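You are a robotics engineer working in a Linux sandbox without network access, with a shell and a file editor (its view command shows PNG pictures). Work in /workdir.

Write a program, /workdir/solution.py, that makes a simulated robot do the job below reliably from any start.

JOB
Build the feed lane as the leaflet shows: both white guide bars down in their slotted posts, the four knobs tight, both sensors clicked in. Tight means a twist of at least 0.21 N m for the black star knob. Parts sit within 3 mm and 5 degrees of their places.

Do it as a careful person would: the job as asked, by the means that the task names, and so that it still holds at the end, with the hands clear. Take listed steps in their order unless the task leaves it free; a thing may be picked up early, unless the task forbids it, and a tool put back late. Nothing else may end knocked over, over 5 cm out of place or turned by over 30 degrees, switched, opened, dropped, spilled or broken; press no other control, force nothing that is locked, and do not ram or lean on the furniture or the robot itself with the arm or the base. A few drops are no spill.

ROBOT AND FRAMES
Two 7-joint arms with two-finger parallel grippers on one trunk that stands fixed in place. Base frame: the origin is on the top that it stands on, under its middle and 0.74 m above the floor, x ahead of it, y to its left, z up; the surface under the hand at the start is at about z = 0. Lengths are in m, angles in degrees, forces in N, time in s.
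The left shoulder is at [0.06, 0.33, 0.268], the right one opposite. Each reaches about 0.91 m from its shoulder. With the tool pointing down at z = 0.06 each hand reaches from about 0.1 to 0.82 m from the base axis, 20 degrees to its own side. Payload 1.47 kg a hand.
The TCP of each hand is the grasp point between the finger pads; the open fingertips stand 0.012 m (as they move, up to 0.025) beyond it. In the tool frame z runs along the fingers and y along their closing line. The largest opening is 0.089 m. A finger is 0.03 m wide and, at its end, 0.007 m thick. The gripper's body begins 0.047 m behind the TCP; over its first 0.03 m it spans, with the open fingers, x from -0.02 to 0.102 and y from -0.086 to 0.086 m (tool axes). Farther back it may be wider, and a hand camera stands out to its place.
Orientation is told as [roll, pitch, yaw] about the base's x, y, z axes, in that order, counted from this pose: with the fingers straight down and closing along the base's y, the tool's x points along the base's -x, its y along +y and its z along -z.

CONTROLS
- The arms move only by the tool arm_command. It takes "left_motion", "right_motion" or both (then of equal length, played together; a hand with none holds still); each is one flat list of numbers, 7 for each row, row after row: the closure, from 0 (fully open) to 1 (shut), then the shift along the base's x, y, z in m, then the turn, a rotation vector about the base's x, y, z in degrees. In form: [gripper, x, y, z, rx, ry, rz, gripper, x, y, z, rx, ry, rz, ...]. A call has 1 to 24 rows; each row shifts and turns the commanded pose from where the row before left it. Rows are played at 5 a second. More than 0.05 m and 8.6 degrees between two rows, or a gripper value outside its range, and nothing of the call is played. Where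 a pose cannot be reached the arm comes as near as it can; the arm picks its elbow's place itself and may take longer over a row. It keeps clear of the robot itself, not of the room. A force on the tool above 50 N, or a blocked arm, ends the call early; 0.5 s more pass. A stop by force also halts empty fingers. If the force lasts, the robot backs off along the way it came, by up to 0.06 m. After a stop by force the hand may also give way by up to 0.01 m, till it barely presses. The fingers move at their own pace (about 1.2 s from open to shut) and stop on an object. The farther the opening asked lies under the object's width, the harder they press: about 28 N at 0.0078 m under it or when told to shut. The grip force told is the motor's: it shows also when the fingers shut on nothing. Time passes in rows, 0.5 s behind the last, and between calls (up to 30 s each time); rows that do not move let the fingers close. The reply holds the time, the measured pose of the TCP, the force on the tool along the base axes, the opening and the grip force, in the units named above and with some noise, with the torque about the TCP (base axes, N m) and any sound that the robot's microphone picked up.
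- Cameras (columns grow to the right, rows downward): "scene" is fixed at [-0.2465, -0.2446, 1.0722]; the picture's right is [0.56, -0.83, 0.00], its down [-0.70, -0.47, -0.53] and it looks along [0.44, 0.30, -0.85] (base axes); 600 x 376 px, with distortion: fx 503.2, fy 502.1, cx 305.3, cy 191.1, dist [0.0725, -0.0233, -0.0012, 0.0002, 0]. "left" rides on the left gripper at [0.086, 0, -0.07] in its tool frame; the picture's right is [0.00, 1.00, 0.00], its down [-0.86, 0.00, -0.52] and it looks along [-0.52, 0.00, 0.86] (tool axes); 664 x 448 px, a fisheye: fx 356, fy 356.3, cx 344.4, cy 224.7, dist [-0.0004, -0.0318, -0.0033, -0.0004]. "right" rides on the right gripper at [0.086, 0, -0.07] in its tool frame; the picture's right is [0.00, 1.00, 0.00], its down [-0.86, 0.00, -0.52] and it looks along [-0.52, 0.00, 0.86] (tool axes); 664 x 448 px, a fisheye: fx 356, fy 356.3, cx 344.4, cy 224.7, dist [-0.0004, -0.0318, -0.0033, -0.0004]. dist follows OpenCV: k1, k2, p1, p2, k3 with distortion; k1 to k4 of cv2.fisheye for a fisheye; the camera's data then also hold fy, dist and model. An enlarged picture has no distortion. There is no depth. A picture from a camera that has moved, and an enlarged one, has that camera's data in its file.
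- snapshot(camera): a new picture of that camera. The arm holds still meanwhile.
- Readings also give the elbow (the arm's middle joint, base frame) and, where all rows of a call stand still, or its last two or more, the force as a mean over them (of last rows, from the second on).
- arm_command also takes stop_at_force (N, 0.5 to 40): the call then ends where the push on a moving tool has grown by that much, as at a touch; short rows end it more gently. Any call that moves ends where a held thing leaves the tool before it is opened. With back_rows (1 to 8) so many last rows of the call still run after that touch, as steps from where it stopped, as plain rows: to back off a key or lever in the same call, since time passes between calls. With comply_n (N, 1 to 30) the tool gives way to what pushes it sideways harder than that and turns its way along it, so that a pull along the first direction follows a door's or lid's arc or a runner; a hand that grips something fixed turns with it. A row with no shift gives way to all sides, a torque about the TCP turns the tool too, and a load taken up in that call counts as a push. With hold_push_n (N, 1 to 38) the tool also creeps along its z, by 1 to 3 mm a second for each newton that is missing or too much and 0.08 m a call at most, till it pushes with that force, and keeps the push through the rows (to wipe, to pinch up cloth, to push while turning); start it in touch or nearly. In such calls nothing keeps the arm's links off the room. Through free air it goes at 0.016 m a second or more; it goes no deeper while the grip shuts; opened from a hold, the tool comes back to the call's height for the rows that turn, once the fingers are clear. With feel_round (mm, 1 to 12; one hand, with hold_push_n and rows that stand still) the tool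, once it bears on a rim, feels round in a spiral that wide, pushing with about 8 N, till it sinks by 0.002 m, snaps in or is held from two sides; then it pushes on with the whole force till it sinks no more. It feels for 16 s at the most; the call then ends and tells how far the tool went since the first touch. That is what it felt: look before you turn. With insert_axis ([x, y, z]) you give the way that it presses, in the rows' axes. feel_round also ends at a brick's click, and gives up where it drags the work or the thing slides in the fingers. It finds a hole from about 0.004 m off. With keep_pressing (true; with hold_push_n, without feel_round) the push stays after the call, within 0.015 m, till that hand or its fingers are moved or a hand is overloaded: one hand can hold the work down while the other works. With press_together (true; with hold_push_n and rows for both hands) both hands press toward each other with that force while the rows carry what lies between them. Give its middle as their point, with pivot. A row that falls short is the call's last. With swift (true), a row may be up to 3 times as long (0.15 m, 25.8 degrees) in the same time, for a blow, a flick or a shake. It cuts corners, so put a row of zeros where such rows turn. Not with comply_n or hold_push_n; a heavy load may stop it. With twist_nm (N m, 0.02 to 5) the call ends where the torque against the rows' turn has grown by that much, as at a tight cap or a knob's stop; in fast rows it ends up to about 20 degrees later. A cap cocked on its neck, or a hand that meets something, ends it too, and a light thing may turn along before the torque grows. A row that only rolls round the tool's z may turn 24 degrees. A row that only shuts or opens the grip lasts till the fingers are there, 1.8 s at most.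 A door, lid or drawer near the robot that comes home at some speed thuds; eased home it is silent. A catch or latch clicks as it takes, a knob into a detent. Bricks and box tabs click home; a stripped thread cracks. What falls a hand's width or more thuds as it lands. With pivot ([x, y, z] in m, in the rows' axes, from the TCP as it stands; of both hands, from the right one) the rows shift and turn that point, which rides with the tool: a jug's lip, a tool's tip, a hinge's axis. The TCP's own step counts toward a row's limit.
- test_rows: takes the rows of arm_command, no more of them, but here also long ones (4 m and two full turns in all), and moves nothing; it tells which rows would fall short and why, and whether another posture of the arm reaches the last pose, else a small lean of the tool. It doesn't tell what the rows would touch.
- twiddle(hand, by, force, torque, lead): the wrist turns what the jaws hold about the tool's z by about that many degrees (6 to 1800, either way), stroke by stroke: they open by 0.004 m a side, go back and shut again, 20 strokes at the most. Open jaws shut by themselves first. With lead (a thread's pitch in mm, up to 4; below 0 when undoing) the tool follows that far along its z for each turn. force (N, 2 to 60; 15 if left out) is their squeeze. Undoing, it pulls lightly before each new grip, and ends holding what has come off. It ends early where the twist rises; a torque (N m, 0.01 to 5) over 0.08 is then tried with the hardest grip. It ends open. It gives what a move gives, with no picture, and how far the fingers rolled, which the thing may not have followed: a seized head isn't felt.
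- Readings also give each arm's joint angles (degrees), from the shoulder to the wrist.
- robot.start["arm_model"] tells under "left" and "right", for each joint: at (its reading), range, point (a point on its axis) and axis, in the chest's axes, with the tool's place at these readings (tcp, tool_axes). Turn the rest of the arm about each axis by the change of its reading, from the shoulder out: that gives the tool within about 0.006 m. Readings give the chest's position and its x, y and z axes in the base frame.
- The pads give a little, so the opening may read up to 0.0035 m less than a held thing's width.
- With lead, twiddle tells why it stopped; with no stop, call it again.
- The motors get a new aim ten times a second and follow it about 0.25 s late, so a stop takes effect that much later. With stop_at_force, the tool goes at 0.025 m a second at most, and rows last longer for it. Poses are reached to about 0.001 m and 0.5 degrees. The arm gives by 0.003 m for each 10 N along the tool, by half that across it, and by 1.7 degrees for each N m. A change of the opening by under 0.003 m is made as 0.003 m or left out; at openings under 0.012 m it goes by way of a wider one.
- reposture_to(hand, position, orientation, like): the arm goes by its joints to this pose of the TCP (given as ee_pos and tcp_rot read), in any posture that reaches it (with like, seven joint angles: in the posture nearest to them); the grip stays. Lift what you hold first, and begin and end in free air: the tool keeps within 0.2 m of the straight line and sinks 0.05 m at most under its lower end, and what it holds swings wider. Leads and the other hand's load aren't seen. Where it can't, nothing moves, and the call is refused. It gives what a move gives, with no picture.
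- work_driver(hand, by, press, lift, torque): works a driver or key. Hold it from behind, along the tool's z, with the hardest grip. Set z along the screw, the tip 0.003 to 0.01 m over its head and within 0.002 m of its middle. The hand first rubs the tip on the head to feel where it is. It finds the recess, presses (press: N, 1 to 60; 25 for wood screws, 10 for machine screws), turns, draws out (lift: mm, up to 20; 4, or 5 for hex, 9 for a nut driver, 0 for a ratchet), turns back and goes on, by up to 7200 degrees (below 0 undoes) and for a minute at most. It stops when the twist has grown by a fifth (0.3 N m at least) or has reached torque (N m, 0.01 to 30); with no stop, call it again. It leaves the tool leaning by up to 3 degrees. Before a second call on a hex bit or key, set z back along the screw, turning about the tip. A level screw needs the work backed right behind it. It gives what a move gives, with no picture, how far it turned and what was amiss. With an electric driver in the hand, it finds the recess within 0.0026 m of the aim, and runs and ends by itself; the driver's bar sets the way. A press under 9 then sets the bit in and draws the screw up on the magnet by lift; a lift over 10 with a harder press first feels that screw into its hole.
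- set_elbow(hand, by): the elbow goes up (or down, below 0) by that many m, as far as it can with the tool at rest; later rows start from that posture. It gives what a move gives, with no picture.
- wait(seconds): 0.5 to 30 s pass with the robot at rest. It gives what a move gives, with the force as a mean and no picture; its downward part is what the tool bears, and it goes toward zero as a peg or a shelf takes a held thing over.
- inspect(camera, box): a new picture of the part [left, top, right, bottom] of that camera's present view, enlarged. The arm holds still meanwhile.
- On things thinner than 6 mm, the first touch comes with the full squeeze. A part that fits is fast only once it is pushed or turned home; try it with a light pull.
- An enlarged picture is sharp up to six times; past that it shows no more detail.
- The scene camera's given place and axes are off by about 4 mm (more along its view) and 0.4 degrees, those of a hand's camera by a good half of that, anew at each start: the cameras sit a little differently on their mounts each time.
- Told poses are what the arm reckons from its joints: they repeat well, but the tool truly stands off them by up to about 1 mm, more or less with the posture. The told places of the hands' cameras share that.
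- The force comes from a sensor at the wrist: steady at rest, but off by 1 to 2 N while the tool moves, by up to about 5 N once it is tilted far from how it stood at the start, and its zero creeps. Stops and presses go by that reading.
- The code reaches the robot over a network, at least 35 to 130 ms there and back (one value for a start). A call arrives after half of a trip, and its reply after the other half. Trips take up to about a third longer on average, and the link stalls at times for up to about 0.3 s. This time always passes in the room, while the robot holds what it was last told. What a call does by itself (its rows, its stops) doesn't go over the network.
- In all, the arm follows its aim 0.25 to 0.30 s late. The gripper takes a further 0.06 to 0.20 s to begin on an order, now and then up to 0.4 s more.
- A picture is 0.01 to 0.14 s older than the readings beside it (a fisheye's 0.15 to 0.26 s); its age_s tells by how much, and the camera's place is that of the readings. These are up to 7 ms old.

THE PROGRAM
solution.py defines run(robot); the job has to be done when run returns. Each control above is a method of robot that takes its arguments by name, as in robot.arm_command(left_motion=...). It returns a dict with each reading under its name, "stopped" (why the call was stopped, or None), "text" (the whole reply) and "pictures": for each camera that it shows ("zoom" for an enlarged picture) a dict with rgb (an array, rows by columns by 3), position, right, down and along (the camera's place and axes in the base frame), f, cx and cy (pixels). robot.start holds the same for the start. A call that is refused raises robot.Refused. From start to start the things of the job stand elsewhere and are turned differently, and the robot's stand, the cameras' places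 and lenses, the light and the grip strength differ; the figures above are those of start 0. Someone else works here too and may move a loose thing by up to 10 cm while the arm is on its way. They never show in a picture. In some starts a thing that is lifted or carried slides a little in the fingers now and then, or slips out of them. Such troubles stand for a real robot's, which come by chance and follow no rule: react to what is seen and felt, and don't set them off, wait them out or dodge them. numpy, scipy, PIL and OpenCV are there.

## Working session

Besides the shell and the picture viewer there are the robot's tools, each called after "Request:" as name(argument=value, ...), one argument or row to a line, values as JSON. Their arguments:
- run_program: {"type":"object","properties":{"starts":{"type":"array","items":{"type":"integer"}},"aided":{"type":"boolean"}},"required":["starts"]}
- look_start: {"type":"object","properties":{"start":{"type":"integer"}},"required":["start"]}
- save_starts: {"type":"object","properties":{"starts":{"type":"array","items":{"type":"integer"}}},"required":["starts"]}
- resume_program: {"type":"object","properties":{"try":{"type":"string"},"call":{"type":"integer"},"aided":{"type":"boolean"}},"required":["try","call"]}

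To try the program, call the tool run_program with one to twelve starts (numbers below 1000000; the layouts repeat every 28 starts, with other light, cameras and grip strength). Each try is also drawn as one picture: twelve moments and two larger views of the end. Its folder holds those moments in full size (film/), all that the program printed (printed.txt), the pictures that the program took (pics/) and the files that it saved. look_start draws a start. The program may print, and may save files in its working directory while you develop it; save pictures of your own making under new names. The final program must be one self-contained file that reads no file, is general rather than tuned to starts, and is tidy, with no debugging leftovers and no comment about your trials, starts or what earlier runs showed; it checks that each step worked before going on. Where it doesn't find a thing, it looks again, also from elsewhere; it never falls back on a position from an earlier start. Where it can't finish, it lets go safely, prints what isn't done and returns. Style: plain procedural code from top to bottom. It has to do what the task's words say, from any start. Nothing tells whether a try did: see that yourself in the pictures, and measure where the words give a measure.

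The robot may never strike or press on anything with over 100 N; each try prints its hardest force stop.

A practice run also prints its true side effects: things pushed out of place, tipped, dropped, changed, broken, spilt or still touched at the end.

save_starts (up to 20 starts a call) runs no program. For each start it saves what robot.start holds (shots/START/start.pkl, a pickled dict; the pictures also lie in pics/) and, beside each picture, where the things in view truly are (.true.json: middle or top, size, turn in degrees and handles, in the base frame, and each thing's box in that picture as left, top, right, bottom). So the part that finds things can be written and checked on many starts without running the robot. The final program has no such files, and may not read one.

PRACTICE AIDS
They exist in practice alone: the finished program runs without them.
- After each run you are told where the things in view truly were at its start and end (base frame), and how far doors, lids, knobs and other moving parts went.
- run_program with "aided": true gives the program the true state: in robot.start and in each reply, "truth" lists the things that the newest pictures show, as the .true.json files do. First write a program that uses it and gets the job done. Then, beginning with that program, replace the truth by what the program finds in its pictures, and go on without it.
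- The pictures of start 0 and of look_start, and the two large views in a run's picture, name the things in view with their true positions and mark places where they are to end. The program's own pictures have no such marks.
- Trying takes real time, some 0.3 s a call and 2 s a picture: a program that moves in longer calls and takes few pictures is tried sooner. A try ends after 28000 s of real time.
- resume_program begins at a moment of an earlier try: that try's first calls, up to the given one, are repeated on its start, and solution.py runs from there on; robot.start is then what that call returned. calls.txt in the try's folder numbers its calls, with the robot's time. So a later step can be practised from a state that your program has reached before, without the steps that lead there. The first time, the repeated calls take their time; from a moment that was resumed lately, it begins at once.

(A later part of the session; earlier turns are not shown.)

```bash
cd /workdir; ls; wc -l src/*; cat src/a_geom.py src/b_arm.py src/c_move.py
```

```text
__pycache__
armfit.py
bak
build.sh
dbg.py
dev.py
devp.py
e1.py
e10.py
e11.py
e12.py
e2.py
e3.py
e4.py
e5.py
e6.py
e7.py
e8.py
e9.py
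ed.py
explib.py
iktest.py
kin0.py
kv.py
layouts
lib.py
lib_old.py
mastm.py
mont.py
mounts.pkl
o1.txt
o2.txt
offl.py
p1.py
p2.py
p3.py
p4.py
pics
pl.sh
plate_fit.pkl
ra.pkl
rb.pkl
rc.pkl
rd.pkl
runs
self16.pkl
shots
solution.py
src
start0
t1.py
t10.py
t11.py
t12.py
t13.py
t14.py
t15.py
t16.py
t17.py
t18.py
t19.py
t2.py
t20.py
t21.py
t22.py
t23.py
t24.py
t25.py
t26.py
t27.py
t28.py
t29.py
t3.py
t30.py
t31.py
t4.py
t5.py
t6.py
t7.py
t8.py
t9.py
t_col.py
t_self.py
tri.py
truths.py
    65 src/a_geom.py
   200 src/b_arm.py
   283 src/c_move.py
   111 src/d_models.py
   163 src/e_see.py
   232 src/f_find.py
   166 src/g_parts.py
   345 src/h_plan.py
   502 src/i_work.py
  2067 total
"""Builds the feed lane: finds the plate and the parts with the hand cameras, then fits
strips, stop block, posts, guide bars, bridges, knobs and sensors in the leaflet's order."""
from itertools import product
from types import SimpleNamespace

import cv2
import numpy as np
from scipy.optimize import least_squares
from scipy.spatial.transform import Rotation

HANDS = ("left", "right")
cell = SimpleNamespace()        # the robot, its last reply and all that is known about the bench
inv, norm = np.linalg.inv, np.linalg.norm


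# ------------------------------------------------------------------ poses (4 x 4 matrices)

def pose(shift=(0, 0, 0), turn=(0, 0, 0)):
    """A pose from a shift (m) and a rotation vector (degrees)."""
    T = np.eye(4)
    T[:3, :3] = Rotation.from_rotvec(turn, degrees=True).as_matrix()
    T[:3, 3] = shift
    return T


def flat(x=0.0, y=0.0, z=0.0, yaw=0.0):
    return pose((x, y, z), (0, 0, yaw))


def carry(T, points):
    return np.asarray(points) @ T[:3, :3].T + T[:3, 3]


def turn_between(A, B):
    """The rotation vector (base axes, degrees) that turns A into B."""
    return Rotation.from_matrix(B[:3, :3] @ A[:3, :3].T).as_rotvec(degrees=True)


def apart(A, B):
    return norm(B[:3, 3] - A[:3, 3]), norm(turn_between(A, B))


def nudged(T, shift=(0, 0, 0), turn=(0, 0, 0)):
    """T shifted along, and turned on the spot about, the base axes."""
    N = pose(turn=turn) @ T
    N[:3, 3] = T[:3, 3] + shift
    return N


def raised(T, height):
    return nudged(T, (0, 0, height))


def between(A, B, step, angle):
    """Poses on the straight way from A (left out) to B."""
    shift, turn = B[:3, 3] - A[:3, 3], turn_between(A, B)
    n = int(max(1, np.ceil(norm(shift) / step), np.ceil(norm(turn) / angle)))
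    return [nudged(A, shift * k / n, turn * k / n) for k in range(1, n + 1)]


def unit(v):
    return v / np.maximum(norm(v, axis=-1, keepdims=True), 1e-12)


DOWN = pose(turn=(0, 180, 0))   # the tool at orientation [0, 0, 0]


# ------------------------------------------------------------------ the robot's shape

# Capsules (link, end, end, radius) with all joints at zero; x, inward, z from the shoulder.
ARM_CAPSULES = [
    (0, (0, 0, -0.265), (0, 0, -0.11), 0.059),
    (0, (0, 0, -0.11), (0, 0, 0), 0.05),
    (2, (0, 0.03, 0), (0, 0.076, 0), 0.048),
    (2, (0, 0.076, 0), (0, 0.076, 0.105), 0.048),
    (2, (0, 0.076, 0.105), (0, 0, 0.11), 0.047),
    (2, (0, 0, 0.11), (0, 0, 0.19), 0.046),
    (3, (0, 0, 0.19), (0.025, 0.028, 0.27), 0.045),
    (3, (0.0525, 0.028, 0.293), (0.0525, -0.03, 0.293), 0.044),
    (4, (0.0525, -0.075, 0.293), (-0.025, -0.072, 0.375), 0.042),
    (4, (-0.025, -0.072, 0.375), (-0.025, 0, 0.38), 0.042),
    (4, (-0.025, 0, 0.38), (-0.025, 0, 0.48), 0.041),
    (5, (-0.025, 0, 0.48), (-0.025, -0.06, 0.56), 0.034),
    (5, (-0.025, -0.06, 0.59), (-0.025, -0.055, 0.6355), 0.036),
    (6, (-0.025, 0, 0.6355), (-0.101, 0, 0.66), 0.041),
    (6, (-0.101, 0, 0.645), (-0.101, 0, 0.725), 0.040)]
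# The camera mast between the arms, in the base frame.
MAST_CAPSULES = [((0, 0, 0), (0, 0, 0.02), 0.054), ((0, 0, 0.05), (0, 0, 0.08), 0.036),
                 *(((0.02, y, 0.102), (0.064, y, 0.102), 0.012) for y in (-0.017, 0, 0.017)),
                 ((-0.085, 0, 0.105), (0, 0, 0.102), 0.033), ((0, 0, 0.12), (-0.16, 0, 0.73), 0.022),
                 ((-0.16, 0, 0.73), (-0.16, 0, 0.85), 0.022), ((-0.13, -0.04, 0.84), (-0.13, 0.04, 0.84), 0.055)]
# The gripper's housing and camera as spheres (x, y, z, radius) in the tool frame.
HOUSING = np.array([(0, 0, -0.128, 0.041), (0, 0.016, -0.097, 0.035), (0, -0.016, -0.097, 0.035),
                    (0, -0.033, -0.067, 0.023), (0, -0.011, -0.067, 0.023), (0, 0.011, -0.067, 0.023),
                    (0, 0.033, -0.067, 0.023), (-0.038, 0, -0.105, 0.025), (0.06, 0, -0.105, 0.013),
                    (0.089, 0, -0.077, 0.021)])
FULL_GAP, KNUCKLE = 0.0888, 0.016
PAIRS_APART = {0: 4, 2: 5, 3: 6, 4: 7}      # link: the first later link that can meet it


def beads(a, b, radius):
    points = np.linspace(a, b, int(np.ceil(norm(np.subtract(a, b)) / (0.8 * radius))) + 1)
    return np.c_[points, np.full(len(points), radius)]


def tip_reach(gap):
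    """How far the fingertips stand beyond the TCP; the fingers swing on 55 mm links."""
    return np.sqrt(0.055 ** 2 - (gap / 2 - 0.009) ** 2) - 0.0302


def finger_spheres(gap):
    tip = tip_reach(gap)
    rows = [(x, r, back, r) for back, r, xs in ((0.0035, 0.0035, (-0.012, -0.004, 0.004, 0.012)),
                                                (0.010, 0.005, (-0.011, 0, 0.011)),
                                                (0.019, 0.007, (-0.009, 0, 0.009)),
                                                (0.031, 0.0095, (-0.007, 0.007)),
                                                (0.045, 0.013, (-0.004, 0.004))) for x in xs]
    rows += [(0, 0.024, 0.062, KNUCKLE), (0, 0.024, 0.083, KNUCKLE)]
    return np.array([(x, side * (gap / 2 + out), tip - back, r) for x, out, back, r in rows for side in (-1, 1)])


def build_arm(hand):
    """Joint axes, tool and body spheres of one arm, with all joints turned back to zero."""
    told = cell.robot.start["arm_model"][hand]
    chest = np.array(cell.robot.start["chest position"])
    T, points, axes = np.eye(4), [], []
    for point, axis, angle in zip(told["point"] + chest, unit(np.array(told["axis"])), told["at"]):
        points.append(carry(T, point))
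        axes.append(T[:3, :3] @ axis)
        T = T @ pose(point, -angle * axis) @ pose(-point)
    tool = pose(told["tcp"] + chest)
    tool[:3, :3] = Rotation.from_matrix(np.array(told["tool_axes"]).T).as_matrix()
    mirror = np.array([1, -np.sign(points[0][1]), 1])
    groups = [(link, beads(points[0] + mirror * a, points[0] + mirror * b, r)) for link, a, b, r in ARM_CAPSULES]
    return SimpleNamespace(points=np.array(points), axes=np.array(axes), tool=T @ tool,
                           limits=np.array(told["range"], float), spheres=np.vstack([s for _, s in groups]),
                           links=np.concatenate([[link] * len(s) for link, s in groups]))


def link_poses(hand, Q):
    """How each link has moved from its zero place, for postures Q (n x 7, degrees)."""
    arm, a = cell.arms[hand], np.radians(Q)[..., None, None]
    K = np.cross(np.eye(3), arm.axes[:, None])
    steps = np.tile(np.eye(4), (len(Q), 8, 1, 1))
    R = np.eye(3) + np.sin(a) * K + (1 - np.cos(a)) * (K @ K)
    steps[:, 1:, :3, :3] = R
    steps[:, 1:, :3, 3] = arm.points - (R @ arm.points[..., None])[..., 0]
    for k in range(2, 8):
        steps[:, k] = steps[:, k - 1] @ steps[:, k]
    return steps


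def tool_poses(hand, Q):
    return link_poses(hand, np.atleast_2d(Q))[:, 7] @ cell.arms[hand].tool


def step_toward(hand, Q, T, damping):
    """One least-norm step of postures Q toward tool pose T, and the error before it."""
    arm, links = cell.arms[hand], link_poses(hand, Q)
    tool = links[:, 7] @ arm.tool
    axes = (links[:, :7, :3, :3] @ arm.axes[..., None])[..., 0]
    points = (links[:, :7, :3, :3] @ arm.points[..., None])[..., 0] + links[:, :7, :3, 3]
    J = np.concatenate([np.cross(axes, tool[:, None, :3, 3] - points), 0.3 * axes], axis=2)
    error = np.c_[T[:3, 3] - tool[:, :3, 3],
                  0.3 * Rotation.from_matrix(T[:3, :3] @ tool[:, :3, :3].transpose(0, 2, 1)).as_rotvec()]
    pull = np.linalg.solve(J.transpose(0, 2, 1) @ J + damping ** 2 * np.eye(6), error[..., None])
    step = np.degrees((J @ pull)[..., 0])
    return step / np.maximum(1, np.abs(step).max(axis=1, keepdims=True) / 25), norm(error, axis=1)


def postures_for(hand, T, count):
    """Postures that reach tool pose T: from the present one and from scattered ones."""
    arm = cell.arms[hand]
    low, high = arm.limits[:, 0] + 5, arm.limits[:, 1] - 5
    reach = T[:3, 3] - arm.points[0]
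    facing = np.degrees(np.arctan2(reach[1], reach[0])) * arm.axes[0, 2]
    Q = np.array([facing, -10, 0, 115, 0, 70, 0]) + cell.rng.normal(size=(count, 7)) * (35, 30, 35, 25, 25, 25, 90)
    Q[count // 2:] = cell.rng.uniform((-175, -100, -175, 60, -175, -60, -175), (175, 60, 175, 175, 175, 120, 175),
                                      (count - count // 2, 7))
    Q[0] = joints(hand)
    for damping in [0.05] * 16 + [0.01] * 14:
        step, error = step_toward(hand, Q, T, damping)
        Q += step
        Q[:, ::2] = (Q[:, ::2] + 180) % 360 - 180
        Q[:, 1::2] = np.clip(Q[:, 1::2], low[1::2], high[1::2])
    return Q[(error < 5e-4) & (Q >= low).all(axis=1) & (Q <= high).all(axis=1) & (Q[:, 3] > 30)]


def follow(hand, Q, poses):
    """The postures that the arm takes along straight moves through the poses (steps x n x 7),
    and for which of the starting postures Q that goes smoothly."""
    limits = cell.arms[hand].limits
    way, smooth = [Q], np.ones(len(Q), bool)
    for A, B in zip(poses, poses[1:]):
        for T in between(A, B, 0.012, 6):
            before = Q
            for _ in range(2):
                step, error = step_toward(hand, Q, T, 0.004)
                Q = Q + step
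            smooth &= (error < 0.002) & (np.abs(Q - before).max(axis=1) < 14) & (Q[:, 3] > 29)
            smooth &= ((Q > limits[:, 0] + 3) & (Q < limits[:, 1] - 3)).all(axis=1)
            way.append(Q)
    return np.array(way), smooth


def hand_spheres(gap, load=None):
    """The gripper, and what it holds, as spheres in the tool frame."""
    return np.vstack([HOUSING, finger_spheres(gap)] + ([] if load is None else [load]))


def guarded(gripper):
    """The gripper's radii as the robot's guard against touching itself takes them: with thicker knuckles."""
    return gripper[:, 3] + 0.01 * (gripper[:, 3] == KNUCKLE)


def body_spheres(hand, Q, gripper):
    """Middles (n x spheres x 3), radii and link numbers of the whole arm in postures Q."""
    arm, links = cell.arms[hand], link_poses(hand, Q)
    local = np.vstack([arm.spheres[:, :3], carry(arm.tool, gripper[:, :3])])
    owner = np.r_[arm.links, np.full(len(gripper), 7)]
    middles = np.empty((len(Q), len(local), 3))
    for k in np.unique(owner):
        middles[:, owner == k] = local[owner == k] @ links[:, k, :3, :3].transpose(0, 2, 1) + links[:, k, None, :3, 3]
    return middles, np.r_[arm.spheres[:, 3], gripper[:, 3]], owner


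def present_spheres(hand, loaded=True):
    gripper = present_gripper(hand) if loaded else hand_spheres(finger_gap(hand))
    middles, radii, owner = body_spheres(hand, joints(hand)[None], gripper)
    return np.c_[middles[0], radii], owner


def sphere_gap(A, ra, B, rb):
    squared = (A ** 2).sum(-1)[..., :, None] + (B ** 2).sum(-1)[..., None, :] - 2 * A @ np.swapaxes(B, -1, -2)
    return (np.sqrt(np.maximum(squared, 0)) - ra[:, None] - rb).min(axis=(-1, -2))


def box_gaps(points, boxes):
    """Signed distance from each point to the nearest of the boxes, each a (pose, half sizes)."""
    gaps = np.full(points.shape[:-1], 1.0)
    for T, half in boxes:
        near = np.abs(points[..., 2] - T[2, 3]) < np.abs(T[2, :3]) @ half + 0.12
        if near.any():
            d = np.abs((points[near] - T[:3, 3]) @ T[:3, :3]) - half
            gaps[near] = np.minimum(gaps[near], norm(np.maximum(d, 0), axis=-1) + np.minimum(d.max(axis=-1), 0))
    return gaps


def room_gaps(points, boxes):
    """Distance to the walls, the bench top and the boxes."""
    return np.minimum.reduce([cell.wall_x - points[..., 0], points[..., 1] - cell.wall_y, points[..., 2],
                              box_gaps(points, boxes)])


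def clearances(hand, Q, gripper, boxes, others):
    """Room to spare in postures Q: of the links and of the hand to the surroundings, and of both
    to the robot itself. `others` are the spheres of the mast and the other arm."""
    middles, radii, owner = body_spheres(hand, Q, gripper)
    free = room_gaps(middles, boxes) - radii
    moving, radii = owner > 0, np.r_[radii[owner < 7], guarded(gripper)]
    own = [sphere_gap(middles[:, moving], radii[moving], others[:, :3], others[:, 3])]
    for link, later in PAIRS_APART.items():
        own.append(sphere_gap(middles[:, owner == link], radii[owner == link],
                              middles[:, owner >= later], radii[owner >= later]))
    return free[:, moving & (owner < 7)].min(axis=1), free[:, owner == 7].min(axis=1), np.min(own, axis=0)


# ------------------------------------------------------------------ moving

LINK_ROOM, SELF_ROOM, TRAVEL_ROOM = 0.018, 0.012, 0.02
# For each joint: the range in which the arm works easily, and how many degrees outside it count as one unit of cost.
EASY = np.array([(-130, 130, 15), (-55, 55, 12), (-90, 90, 60), (35, 162, 6), (-80, 80, 30), (20, 120, 12), (-160, 160, 10)])
PARKINGS = np.array([(0, -20, 0, 105, 0, 95, 0), (-45, -20, 0, 105, 0, 95, 0), (-85, -20, 0, 105, 0, 95, 0),
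                     (0, -25, 0, 60, 0, 100, 0), (20, -20, -20, 40, 0, 60, 0), (60, -18, -60, 35, 0, 30, 0),
                     (90, -40, 0, 45, 0, 45, 0), (100, 15, 70, 40, 0, 45, 0), (160, 25, 0, 50, 0, 60, 0)], float)


class Trouble(Exception):
    """A step did not go as planned."""


class Refusal(Trouble):
    """The robot would not do a call, and nothing moved."""


def other(hand):
    return HANDS[hand == "left"]


def joints(hand):
    return np.array(cell.reply[hand + "_joint angles"], float)


def tcp(hand):
    T = pose(cell.reply[hand + "_ee_pos"])
    T[:3, :3] = Rotation.from_euler("xyz", cell.reply[hand + "_tcp_rot"], degrees=True).as_matrix() @ DOWN[:3, :3]
    return T


def finger_gap(hand):
    return cell.reply[hand + "_finger_gap"]


def force(hand):
    return np.array(cell.reply.get(hand + "_mean force", cell.reply[hand + "_wrist_force"]), float)


def torque(hand):
    return np.array(cell.reply[hand + "_torque"], float)


def call(control, **arguments):
    """Runs a control that gives readings, and tells why it was stopped, if it was."""
    try:
        cell.reply = getattr(cell.robot, control)(**arguments)
    except cell.robot.Refused as refusal:
        raise Refusal(f"{control} was refused: {refusal}") from None
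    cell.heard += cell.reply.get("heard", "")
    return cell.reply["stopped"]


def rows_through(hand, poses, step, angle):
    rows, A = [], cell.aim[hand]
    for B in poses:
        for T in between(A, B, step, angle):
            rows.append([cell.closure[hand], *(T[:3, 3] - A[:3, 3]), *turn_between(A, T)])
            A = T
    return rows


def play(hand, rows, **options):
    """Plays rows, keeps track of the commanded pose, and tells why they were stopped, if they were."""
    for first in range(0, len(rows), 24):
        batch, aim = np.array(rows[first:first + 24]), cell.aim[hand]
        stopped = call("arm_command", **{hand + "_motion": batch.ravel().tolist()}, **options)
        for row in batch:
            aim = nudged(aim, row[1:4], row[4:])
        now = tcp(hand)
        trust = 0.75 if not stopped and apart(aim, now)[0] < 0.0015 and "hold_push_n" not in options else 0
        cell.aim[hand] = nudged(now, trust * (aim[:3, 3] - now[:3, 3]), trust * turn_between(now, aim))
        if stopped:
            return stopped
    return None


def still(hand, count=1):
    return [[cell.closure[hand], 0, 0, 0, 0, 0, 0]] * count


def glide(hand, *poses, step=0.03, slack=0.006):
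    """Straight moves through free air."""
    stopped = play(hand, rows_through(hand, poses, step, 8) + still(hand))
    if stopped or apart(tcp(hand), poses[-1])[0] > slack:
        log("SHORT", joints(hand), (tcp(hand) - poses[-1])[:3, 3] * 1000, force(hand), extras())  # dbg
        raise Trouble(stopped or "the arm fell short of its aim")


def set_gap(hand, gap):
    cell.closure[hand] = float(np.clip(1 - gap / FULL_GAP, 0, 1))
    play(hand, still(hand))


def other_spheres(hand, movable=False):
    """The mast and the other arm; of an arm that may yet make way, only its column."""
    spheres, owner = present_spheres(other(hand))
    spheres[:, 3] += 0.005
    return np.vstack([cell.mast, spheres[owner == 0] if movable else spheres])


def awkwardness(Q):
    return (np.maximum(np.maximum(EASY[:, 0] - Q, Q - EASY[:, 1]), 0) / EASY[:, 2]).sum(axis=-1)


def ways_along(hand, Q, move, others, slack=0.0):
    """The clear ways (n x steps x 7) through a move's poses that begin at postures Q, and the cost of each."""
    gripper = hand_spheres(move.gap)
    ways, smooth = follow(hand, Q, move.poses)
    ways = ways[:, smooth].transpose(1, 0, 2)
    if not len(ways):
        return ways, np.zeros(0)
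    links, _, own = (c.reshape(len(ways), -1).min(axis=1)
                     for c in clearances(hand, ways.reshape(-1, 7), gripper, move.boxes, others))
    cost = awkwardness(ways).max(axis=1) + 40 * np.maximum(0.06 - links, 0) + 12 * np.maximum(1 - own / 0.045, 0) ** 2
    clear = (links > LINK_ROOM - slack) & (own > SELF_ROOM - slack / 2)
    return ways[clear], cost[clear]


def plan_route(hand, move, near=None):
    """The best postures for a move: straight stretches through its poses with the fingers at its gap,
    clear of its boxes. None if there are none."""
    gripper, others = hand_spheres(move.gap), other_spheres(hand, movable=True)
    middles = np.array([carry(T, gripper[:, :3]) for T in move.poses])
    if (room_gaps(middles, move.boxes) - gripper[:, 3]).min() < 0.0005 or wrist_reach(hand, move).max() > 0.72:
        return None
    Q = postures_for(hand, move.poses[0], 48)
    if len(Q):
        links, _, own = clearances(hand, Q, gripper, move.boxes, others)
        Q = Q[(links > LINK_ROOM) & (own > SELF_ROOM)]
    ways, costs = ways_along(hand, Q, move, others) if len(Q) else ((), ())
    if not len(ways):
        return None
    effort = np.abs(ways[:, 0] - (joints(hand) if near is None else near)) @ (1, 1, 1, 1, 1.5, 1, 0.3) / 150
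    best = np.argmin(costs + effort + np.abs(ways[:, 0, [2, 4]]).sum(axis=1) / 150)
    return SimpleNamespace(hand=hand, move=move, way=ways[best], cost=costs[best])


def wrist_reach(hand, move):
    return norm([carry(T, (0, 0, -0.247)) - cell.arms[hand].points[0] for T in move.poses], axis=1)


def joint_line(a, b):
    return np.linspace(a, b, int(np.abs((b - a) * (1, 1, 1, 1, 0.7, 0.7, 0.5)).max() / 2.5) + 2)


def plan_travel(hand, goal, detour):
    """A clear way by the joints to posture `goal`: straight, else by two trees that grow together."""
    start, gripper, boxes, others = joints(hand), present_gripper(hand), travel_boxes(), other_spheres(hand)
    ends = np.array([start, goal])
    at_ends = np.array(clearances(hand, ends, gripper, boxes, others)) - 0.003
    wanted = np.array([[LINK_ROOM + 0.008], [TRAVEL_ROOM], [SELF_ROOM + 0.017]])
    if at_ends[2, 1] < 0:
        raise Trouble("the robot is in its own way")
    slant = np.degrees(np.arccos(np.clip(-tool_poses(hand, ends)[:, 2, 2], -1, 1))).max()
    most_slant = slant + 50 if cell.held[hand] else 181

    def clear(Q):
        from_ends = np.abs(Q[:, None] - ends).max(axis=2)
        needed = np.minimum(wanted, (at_ends[:, None] + 0.001 * from_ends).min(axis=2))
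        upright = -tool_poses(hand, Q)[:, 2, 2] > np.cos(np.radians(min(most_slant, 180))) - 1e-6
        return (np.array(clearances(hand, Q, gripper, boxes, others)) >= needed).all(axis=0) & upright

    def grow(tree, target):
        nearest = min(range(len(tree)), key=lambda k: norm((tree[k][0] - target)[:6]))
        line = joint_line(tree[nearest][0], target)
        good = int(np.cumprod(clear(line)).sum())
        if good == len(line) or good > 4:
            tree.append((line[-1] if good == len(line) else line[good - 3], nearest))
        return good == len(line)

    def branch(tree):
        k, way = len(tree) - 1, []
        while k is not None:
            way.append(tree[k][0])
            k = tree[k][1]
        return way

    trees, limits = ([(start, None)], [(goal, None)]), cell.arms[hand].limits - (-6, 6)
    limits[3, 0] = 32
    for _ in range(40 if detour else 1):
        corners = [np.clip((start + goal) / 2 + cell.rng.normal(size=7) * 25, *limits.T)] * detour + [goal]
        if all(clear(joint_line(a, b)).all() for a, b in zip([start] + corners, corners)):
            return corners
    for attempt in range(700):
        a, b = trees[attempt % 2], trees[1 - attempt % 2]
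        sample = start + cell.rng.uniform() * (goal - start) + cell.rng.normal(size=7) * min(12 + attempt / 3, 70)
        size = len(a)
        grow(a, np.clip(sample, *limits.T))
        if len(a) > size and grow(b, a[-1][0]):
            way = branch(trees[0])[::-1] + branch(trees[1])[1:]
            break
    else:
        raise Trouble("no clear way for the arm")
    for _ in range(2):
        points = np.vstack([way[0]] + [np.linspace(p, q, 5)[1:] for p, q in zip(way, way[1:])])
        k, way = 0, [points[0]]
        while k < len(points) - 1:
            k = next(j for j in range(len(points) - 1, k, -1)
                     if j == k + 1 or clear(joint_line(points[k], points[j])).all())
            way.append(points[k])
        way.reverse()
    return way[1:]


def reposture(hand, posture):
    T = tool_poses(hand, posture)[0]
    angles = Rotation.from_matrix(T[:3, :3] @ DOWN[:3, :3].T).as_euler("xyz", degrees=True)
    stopped = call("reposture_to", hand=hand, position=T[:3, 3].tolist(), orientation=angles.tolist(),
                   like=posture.tolist())
    cell.aim[hand] = tcp(hand) if stopped else T
    if stopped:
        raise Trouble(stopped)


def go_by_joints(hand, corners, stride):
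    """Follows a planned way in short legs, for as long as the arm keeps to it."""
    for corner in corners:
        start = joints(hand)
        legs = int(np.abs((corner - start) * (1, 1, 1, 1, 0.7, 0.7, 0.35)).max() / stride) + 1
        for posture in np.linspace(start, corner, legs + 1)[1:]:
            before = joints(hand)  # dbg
            try:
                reposture(hand, posture)
            except Refusal:
                log("REFUSED", hand, joints(hand), posture, joints(other(hand)))  # dbg
                return
            if posture_error(hand, posture) > 0.04:
                log("STRAYED", hand, before, posture, joints(hand), posture_error(hand, posture))  # dbg
                return


def travel(hand, goal, good_enough):
    """Takes the tool to where a posture has it, until the posture that the arm ends in is good enough.
    Where the robot does not follow the plan, it goes by other ways and in shorter legs."""
    for attempt in range(5):
        go_by_joints(hand, plan_travel(hand, goal, detour=attempt > 1), 25 if attempt else 50)
        distance, angle = apart(tcp(hand), tool_poses(hand, goal)[0])
        if distance < 0.005 and angle < 3 and good_enough():
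            return
        log("again", hand, goal, joints(hand), distance, angle)  # dbg
    raise Trouble("the arm did not take the planned posture")


def posture_error(hand, posture):
    """How far any part of the arm is from where that posture would have it."""
    middles = body_spheres(hand, np.array([joints(hand), posture]), HOUSING)[0]
    return norm(middles[0] - middles[1], axis=1).max()


def make_way(hand, way, sight):
    """Parks the other arm if it stands near the postures that this one is about to take, or in its sight."""
    idle, gripper = other(hand), present_gripper(hand)
    middles, radii, owner = body_spheres(hand, np.vstack([joint_line(joints(hand), way[0])[::3], way[::2]]), gripper)
    swept, radii = middles[:, owner > 0].reshape(-1, 3), np.tile(radii[owner > 0], len(middles))
    swept, radii = np.vstack([swept, sight[:, :3]]), np.r_[radii, sight[:, 3] - 0.04]
    Q = np.vstack([joints(idle), PARKINGS])
    Q[:, 6] = Q[0, 6]
    parked, sizes, owner = body_spheres(idle, Q, present_gripper(idle))
    room = np.array([sphere_gap(p[owner > 0], sizes[owner > 0], swept, radii) for p in parked])
    cost = np.abs(Q - Q[0]).sum(axis=1) / 200 - 100 * np.minimum(room, 0.06)
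    spare = np.min(clearances(idle, Q[1:], present_gripper(idle), travel_boxes(), other_spheres(idle)), axis=0)
    best = np.argmin(np.where(np.r_[True, spare > 0.028], cost, np.inf))
    if best:
        travel(idle, Q[best], lambda: posture_error(idle, Q[best]) < 0.08)


def go_to(route, sight=np.zeros((0, 4))):
    """Brings the arm to the beginning of a route, in a posture from which it can follow it."""
    hand = route.hand
    cell.trying = hand, route.move.tool
    if not cell.held[hand] and finger_gap(hand) > route.move.gap + 0.003:
        set_gap(hand, route.move.gap)
    make_way(hand, route.way, sight)
    travel(hand, route.way[0], lambda: len(ways_along(hand, joints(hand)[None], route.move, other_spheres(hand), 0.006)[0]))
    rows = rows_through(hand, route.move.poses[1:], 0.12, 45)
    verdict = rows and cell.robot.test_rows(**{hand + "_motion": np.ravel(rows).tolist()})["text"]
    if verdict and "fall short" in verdict:
        log("TEST", joints(hand), route.move.tool[:3, 3], verdict)  # dbg
        raise Trouble("the arm cannot make the planned move")
```

```bash
cd /workdir; cat src/h_plan.py
```

```text
# ------------------------------------------------------------------ planning grasps

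ORDER = ("strip", "block", "post", "bar", "bridge", "knob", "sensor")
CLEAR_HEIGHT = LAYER + 0.03
ALL_ROUND = range(0, 360, 30)
SYMMETRIES = {"post": (0,), "knob": ALL_ROUND, "sensor": ALL_ROUND}
# Ways to hold a part for fitting: its kind, the turns about its z at which the fingers close on it, its width there,
# the tool's tilts, where the fingertips go (along the tool's x, and up), and a cost.
GRIPS = [("strip", (0, 180), 0.018, (0, 15, -15), (0.04, -0.002), 0),
         ("block", (90, 270), 0.0216, (0, 15, -15), (0, 0.013), 0),
         ("post", (0, 180), 0.034, (0, 15, -15, 30, -30), (0, 0.022), 0),
         ("post", (90, 270), 0.04, (15, -15, 30, -30), (0, 0.022), 2),      # a tilted pad spans the slot
         ("bar", (0, 180), 0.0216, (0, 15, -15), (0, 0.013), 0),
         ("bridge", (90, 270), 0.044, (0, 15, -15), (0, -0.004), 0),
         ("knob", ALL_ROUND, 0.03, (0,), (0, -0.004), 0),
         ("sensor", ALL_ROUND, 0.021, (0, 45, -45, 55, -55), (0, 0.005), 0)]


def seats(kind):
    """Where the parts of a kind belong, in the plate's frame."""
    middle = POCKET_FLOOR + SHAPES[kind].half[2]
    post_top = POCKET_FLOOR + 2 * SHAPES["post"].half[2]
    bridge_top = post_top + 2 * SHAPES["bridge"].half[2]
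    return {"strip": [flat(x, 0, middle, 90) for x in (-0.02, 0.02)],
            "block": [flat(0, -0.165, middle, 90)],
            "post": [flat(x, y, middle, -90 * np.sign(y)) for x, y in CORNERS * (0.052, 0.159)],
            "bar": [flat(x, 0, PLATE_TOP + SHAPES["bar"].half[2], 90) for x in (0.052, -0.052)],
            "bridge": [flat(0, y, (post_top + bridge_top) / 2, 90) for y in (-0.166, 0.166)],
            "knob": [flat(x, y, bridge_top + SHAPES["knob"].half[2]) for x, y in STUDS],
            "sensor": [flat(0, y, bridge_top + 0.003) for y in (-0.166, 0.166)]}[kind]


def tilted_tool(tips, tilt, width):
    """The tool with its fingertips at a point, closing along y and tilted about that line."""
    return pose(tips, (0, tilt, 0)) @ DOWN @ pose((0, 0, -tip_reach(width)))


def seat_grasps(kind):
    """Ways to hold a part while it is fitted, as poses of the tool in the part's frame."""
    found = []
    for _, turns, width, tilts, (along, height), cost in (grip for grip in GRIPS if grip[0] == kind):
        for tilt, turn in product(tilts, turns):
            if kind == "sensor":        # the pads stay off the flange
                tips = (0, 0, height - 0.001 * bool(tilt) + 0.0077 * abs(np.tan(np.radians(tilt))))
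            else:                       # the pads' lower corner stays at one height
                tips = (-along, 0, height + 0.0135 * abs(np.sin(np.radians(tilt))))
            found.append(SimpleNamespace(tool=flat(yaw=turn) @ tilted_tool(tips, tilt, width), width=width, cost=cost))
    return found


def bench_grasps(part):
    """Ways to hold a thing, however it rests, for moving it about the bench."""
    half, found = SHAPES[part.kind].half, []
    round_about_z = SHAPES[part.kind].spins and abs(part.pose[2, 2]) > 0.9
    for T in [part.pose @ flat(yaw=turn) for turn in (range(0, 180, 30) if round_about_z else (0,))]:
        top = T[2, 3] + np.abs(T[2, :3]) @ half
        for axis in (1,) if round_about_z else range(3):
            width = 2 * half[axis]
            if width > 0.07 or abs(T[2, axis]) > 0.3 or (part.kind, axis) == ("post", 0) and abs(T[2, 2]) > 0.9:
                continue
            heading = np.degrees(np.arctan2(T[1, axis], T[0, axis]))
            for turn, tilt, aside in product((90, -90), range(-60, 61, 15), (0, 0.007, -0.007)):
                lean = np.sin(np.radians(tilt))
                tips = (aside - 0.008 * lean, 0, max(top - 0.03, 0.0025) + 0.0135 * abs(lean))
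                tool = inv(part.pose) @ flat(*T[:2, 3], 0, heading + turn) @ tilted_tool(tips, tilt, width)
                if (box_gaps(carry(tool, HOUSING[:, :3]), [(pose(), half)]) - HOUSING[:, 3]).min() > 0.004:
                    found.append(SimpleNamespace(tool=tool, width=width, cost=100 * abs(aside) + 20 * width))
    return found


def slant_of(T):
    return np.degrees(np.arccos(np.clip(-T[2, 2], -1, 1)))


def backed(T, distance):
    return T @ pose((0, 0, -distance))


def cleared(T, spheres):
    """T raised until the spheres, given in its frame, are over everything on the bench."""
    return raised(T, max(CLEAR_HEIGHT - (carry(T, spheres[:, :3])[:, 2] - spheres[:, 3]).min(), 0.002))


def hand_room(poses, gripper, boxes):
    """The least gap that the hand keeps on its way through the poses; it may skim the bench."""
    steps = [poses[0]] + [T for A, B in zip(poses, poses[1:]) for T in between(A, B, 0.012, 5)]
    middles, radii = np.array([carry(T, gripper[:, :3]) for T in steps]), gripper[:, 3]
    columns = np.vstack([cell.mast] + [arm.spheres[arm.links == 0] for arm in cell.arms.values()])
    return min((box_gaps(middles, boxes) - radii).min(), 10 * (middles[..., 2] - radii).min(),
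               sphere_gap(middles, guarded(gripper), columns[:, :3], columns[:, 3]).min() - SELF_ROOM)


def setbacks(hand, move):
    """How often this move has gone wrong before."""
    differences = [apart(T, move.tool) for failed, T in cell.setbacks if failed == hand]
    return sum(distance < 0.03 and angle < 20 for distance, angle in differences)


def strain(hand, move):
    """Grows as a move comes too near to the shoulder or to the end of the arm's reach, and with each setback."""
    distances = wrist_reach(hand, move)
    return np.inf if distances.max() > 0.72 else \
        30 * max(distances.max() - 0.6, 0.25 - distances.min(), 0) + distances.mean() + 4 * setbacks(hand, move)


def near_boxes(part, T):
    return [(B, half) for B, half in obstacles(part) if box_gaps(T[None, :3, 3], [(B, half + (0, 0, 1))])[0] < 0.4]


def lookout(start, points):
    """The nearest pose, level with `start`, from which the hand's camera has the points in view."""
    poses = [nudged(start, unit(start[:3, 0] * (1, 1, 0)) * shift) for shift in np.arange(0, 0.11, 0.015)]
    return next((T for T in poses if project(lens_at(HANDS[0], T), points)[:, 1].min() > 20), poses[-1])


def pick_move(part, grasp, T):
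    """How the hand looks at a part at pose T, comes to it and leaves with it; None if it has no room."""
    tool = T @ grasp.tool
    if slant_of(tool) > 62:
        return None
    load, boxes = load_spheres(part.kind, inv(grasp.tool)), near_boxes(part, tool)
    if hand_room([tool], hand_spheres(grasp.width + 0.008), boxes) < 0.0015:
        return None
    for spare, back in product((0.018, 0.012, 0.008), (0.04, 0.11)):
        gripper, out = hand_spheres(grasp.width + spare), backed(tool, back)
        start, loaded = cleared(out, gripper), np.vstack([gripper, load])
        room = hand_room([start, out, tool], gripper, boxes)
        if room < (0.0015 if spare < 0.01 else 0.004):
            continue
        lifts = [raised(tool, 0.01), cleared(tool, loaded)]
        if slant_of(tool) > 5 and hand_room(lifts, loaded, boxes) < 0.001:
            lifts = [lifts[0], raised(out, 0.01), cleared(out, loaded)]
            if hand_room(lifts, load, boxes) < 0.001:
                continue
        return SimpleNamespace(poses=[lookout(start, corners_of(part.kind, T)), start, out, tool, *lifts], tool=tool,
                               gap=grasp.width + spare, grasp=grasp, boxes=boxes, routes={},
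                               cost=grasp.cost + slant_cost(tool) - 200 * min(room, 0.012) - 50 * spare)
    return None


def place_move(part, grasp, T):
    """How the hand sets a part down at pose T and leaves it; None if it has no room."""
    tool = T @ grasp.tool
    if slant_of(tool) > 62:
        return None
    gripper, boxes = hand_spheres(grasp.width + 0.008), near_boxes(part, tool)
    start = cleared(tool, np.vstack([gripper, load_spheres(part.kind, inv(grasp.tool))]))
    poses = [start, tool, backed(tool, 0.04), cleared(backed(tool, 0.04), gripper)]
    room = hand_room(poses, gripper, boxes)
    return None if room < 0.001 else SimpleNamespace(poses=poses, tool=tool, gap=grasp.width + 0.008, goal=T, boxes=boxes,
                                                     routes={}, cost=slant_cost(tool) - 100 * min(room, 0.012))


def slant_cost(tool):
    return slant_of(tool) / 15 + (slant_of(tool) / 30) ** 2


def route_of(hand, move, near=None):
    if hand not in move.routes:
        move.routes[hand] = plan_route(hand, move, near)
    return move.routes[hand]


def easiest(options, tries=30):
    """The routes of the option (cost, hand, moves) that is cheapest with the arm's postures counted in, or None."""
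    def least_cost(option):
        cost, hand, moves = option
        return cost + sum(getattr(move.routes[hand], "cost", np.inf) for move in moves if hand in move.routes)

    best, least = None, np.inf
    for _ in range(min(tries, len(options))):
        options = sorted(options, key=least_cost)
        _, hand, moves = option = options.pop(0)
        if least_cost(option) >= least - 0.5:
            break
        routes = [route_of(hand, moves[0])]
        routes += [route_of(hand, move, routes[0].way[-1]) for move in moves[1:] if routes[0]]
        if least_cost(option) < least:
            best, least = routes, least_cost(option)
    return best


def picks_of(part, grasps, T):
    """The hands and moves that can take a part from pose T, the easiest first."""
    moves = [move for move in (pick_move(part, grasp, T) for grasp in grasps) if move]
    options = [(move.cost + strain(hand, move), hand, move) for move in moves for hand in HANDS if setbacks(hand, move) < 2]
    return sorted((option for option in options if np.isfinite(option[0])), key=lambda option: option[0])


def turned_copies(kind, T):
    return [T @ flat(yaw=turn) for turn in SYMMETRIES.get(kind, (0, 180))]


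def plan_transfer(part, picks, goals, tries=30):
    """The easiest of the picks after which the same hand can set the part down at one of the goals."""
    options = []
    for cost, hand, pick in picks:
        for place in filter(None, (place_move(part, pick.grasp, goal) for goal in goals)):
            turn = apart(pick.tool, place.tool)[1]
            options.append((cost + place.cost + strain(hand, place) + turn / 200, hand, (pick, place)))
    routes = easiest(options, tries)
    return routes and SimpleNamespace(route=routes[0], goals=goals, cost=sum(route.cost for route in routes))


def plan_fitting(part, T, seat, tries=30):
    return plan_transfer(part, picks_of(part, seat_grasps(part.kind), T), turned_copies(part.kind, seat), tries)


def free_spots(part, target):
    """Places on free bench, those between the arms and toward the target first."""
    xs, ys = np.arange(0.13, cell.wall_x - 0.14, 0.015), cell.plate[1, 3] + np.arange(-0.54, 0.55, 0.015)
    points = np.stack(np.meshgrid(xs, ys, [0.005]), axis=-1).reshape(-1, 3)
    room = box_gaps(points, obstacles(part)) - np.sort(SHAPES[part.kind].half)[1 - (part.kind == "bar")]
    columns = np.array([(0.03, 0, 0)] + [arm.points[0] * (1, 1, 0) for arm in cell.arms.values()])
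    crowding = np.maximum(0.2 - norm(points[:, None] - columns, axis=2).min(axis=1), 0)
    cost = np.abs(points[:, 1] - target[1] / 3) + 0.3 * np.abs(points[:, 0] - 0.3) + 2 * crowding - 5 * np.minimum(room, 0.07)
    chosen = []
    for k in np.argsort(cost):
        if room[k] > 0.02 and all(norm(points[k, :2] - c) > 0.08 for c in chosen):
            chosen.append(points[k, :2])
    return chosen[:10]


def resting_poses(part, spot):
    """Poses at a spot on the bench: upright, and as the part rests now if that is otherwise."""
    half, up = SHAPES[part.kind].half, np.argmax(np.abs(part.pose[2, :3]))
    level = Rotation.align_vectors([np.sign(part.pose[2, up]) * np.array([0, 0, 1])], [part.pose[:3, up]])[0]
    rests = [flat(z=half[2])]
    if part.pose[2, 2] < 0.9:
        rests.append(nudged(part.pose, (0, 0, half[up]) - part.pose[:3, 3], level.as_rotvec(degrees=True)))
    poses = [flat(*spot, 0, yaw) @ rest for rest in rests for yaw in (0, 90, 180, 270, 45, 135, 225, 315)]
    return [T for T in poses if room_for(part.kind, T, obstacles(part)) > 0.018]


def reachable_picks(part, T):
    """Yields a few different picks that can be made of a part that rests, as it does now, at pose T."""
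    counts = {}
    for option in picks_of(part, seat_grasps(part.kind) + bench_grasps(part), T)[:160]:
        _, hand, move = option
        sort = hand, T[2, 2] < 0.9 and move.grasp.tool[2, 2] < -0.4
        if counts.get(sort, 0) < 3 and route_of(hand, move):
            counts[sort] = counts.get(sort, 0) + 1 / max(route_of(hand, move).cost - 1, 1)
            yield option


def can_take(part, T):
    return any(reachable_picks(part, T))


def at_its_turn(planner, part, *arguments):
    """Plans for the time when all the kinds that come before this part are fitted."""
    parts, earlier = cell.parts, ORDER[:ORDER.index(part.kind)]
    cell.parts = [p for p in parts if p.kind not in earlier] + \
        [SimpleNamespace(kind=kind, pose=cell.plate @ T, seat=n) for kind in earlier for n, T in enumerate(seats(kind))]
    plan = planner(part, *arguments)
    cell.parts = parts
    return plan


def plan_relay(part, seat):
    """A transfer to a place on the bench from which the part can go to its seat; its cost counts both ways."""
    picks, plans = list(reachable_picks(part, part.pose)), []
    for spot in free_spots(part, seat[:3, 3]) if picks else ():
        for T in resting_poses(part, spot):
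            plan = plan_transfer(part, picks, [T], 10)
            onward = plan and at_its_turn(plan_fitting, part, T, seat, 4)
            if onward:
                plan.cost += onward.cost + (T[2, 2] < 0.9)
                plans.append(plan)
                if min(p.cost for p in plans) < 1 + len(plans):
                    return min(plans, key=lambda p: p.cost)
    return min(plans, key=lambda p: p.cost, default=None)


def slides(part, boxes):
    """Free ways for a low part to slide, the most promising first: the direction in which the fingers
    come up to it, their shift, and where the part ends."""
    here, found = room_for(part.kind, part.pose, boxes), []
    for length, heading in product((0.03, 0.05, 0.08, 0.12), range(0, 360, 15)):
        inward = way = flat(yaw=heading)[:3, 0]
        if part.kind == "strip":        # it is pushed at one end, and the other end runs straight on
            inward = np.sign(way @ part.pose[:3, 0]) * part.pose[:3, 0]
        shift, turn = length * (way + (way @ inward) * inward) / 2, np.degrees(np.cross(length * way, inward) / 0.24)
        rooms = [room_for(part.kind, nudged(part.pose, k * shift, k * turn), boxes) for k in np.linspace(0.1, 1, 10)]
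        if way @ inward > 0.68 and min(rooms) > min(here, 0.004) - 0.001:
            found.append((0.2 * length - min(rooms[-1], 0.04), inward, length * way, nudged(part.pose, shift, turn)))
    return [option[1:] for option in sorted(found, key=lambda option: option[0])]


def push_move(part, tool, inward, shift, boxes):
    """How the shut fingers, turned like `tool`, come down behind a part and push it; None if they have no room."""
    gripper, steps = hand_spheres(0), np.arange(0.17, 0, -0.002)
    tool = raised(tool, 0.003 - (carry(tool, gripper[:, :3])[:, 2] - gripper[:, 3]).min())
    tool = nudged(tool, (0, 0, 0) - tool[:3, 2] * (1, 1, 0) * (0.012 - tool[2, 3]) / tool[2, 2])
    swept = np.vstack([carry(backed(tool, back), gripper[:, :3]) for back in (0, 0.015, 0.03, 0.045)])
    gaps = box_gaps(swept - steps[:, None, None] * inward, [(part.pose, SHAPES[part.kind].half)]) - np.tile(gripper[:, 3], 4)
    tool = nudged(tool, -inward * steps[np.cumprod(gaps.min(axis=1) > 0.004).sum() - 1])
    out = backed(tool, 0.045)
    poses = [cleared(out, gripper), out, tool, *(nudged(T, shift) for T in (tool, out, cleared(out, gripper)))]
    if hand_room([tool], gripper, boxes) < 0.002 or hand_room(poses, gripper, boxes) < 0.002:
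        return None
    return SimpleNamespace(poses=poses, tool=tool, gap=0, boxes=boxes, routes={}, beyond=nudged(tool, shift + 0.004 * inward))


def plan_push(part):
    """A route to push a low part over the bench to where it can be taken, or None."""
    boxes, best, least = near_boxes(part, part.pose), None, np.inf
    turns = [flat(yaw=yaw) @ pose(turn=(0, tilt, 0)) @ DOWN @ flat(yaw=roll)
             for tilt, yaw, roll in product((0, 20, 40, 55), range(0, 360, 30), range(0, 360, 90)) if tilt or not roll]
    low = corners_of(part.kind, part.pose)[:, 2].max() < 0.035
    for tried, (inward, shift, goal) in enumerate(slides(part, boxes)[:40] if low else ()):
        if least < 2 + tried / 4:
            break
        pick = next(reachable_picks(part, goal), None)
        if not pick:
            continue
        aims = [pose(part.pose[:3, 3] + aside * np.cross(inward, (0, 0, 1))) for aside in (0, 0.005, -0.005)]
        moves = [next(filter(None, (push_move(part, aim @ T, inward, shift, boxes) for aim in aims)), None) for T in turns]
        routes = easiest([(slant_cost(move.tool) + strain(hand, move), hand, (move,))
                          for move in moves if move for hand in HANDS], 60)
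        cost = routes[0].cost + route_of(*pick[1:]).cost / 2 if routes else np.inf
        if cost < least:
            best, least = routes[0], cost
    return best


def plan_reach(part, height, gap, tilts=(0,), swing=0):
    """A route that takes the TCP down on a fitted part's axis, till the fingertips are at a height over its middle,
    with room to swing that far each way."""
    options = []
    for yaw, tilt in product(range(0, 360, 15), tilts):
        tool = part.pose @ flat(yaw=yaw) @ tilted_tool((0, 0, height + 0.0135 * abs(np.sin(np.radians(tilt)))), tilt, gap)
        tool[:2, 3] = part.pose[:2, 3]
        poses = [cleared(tool, hand_spheres(gap))] + [nudged(tool, turn=(0, 0, k * swing)) for k in (0, 1, -1)]
        move = SimpleNamespace(poses=poses, tool=tool, gap=gap, boxes=near_boxes(part, tool), routes={})
        if hand_room(poses, hand_spheres(gap), move.boxes) > 0.001:
            options += [(strain(hand, move) + slant_cost(tool) + apart(tcp(hand), tool)[0] +
                         apart(tcp(hand), tool)[1] / 200, hand, (move,)) for hand in HANDS]
    routes = easiest(options, 100)
    if not routes:
        cell.setbacks = []
        raise Trouble(f"the {part.kind} cannot be reached on its seat")
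    return routes[0]
```

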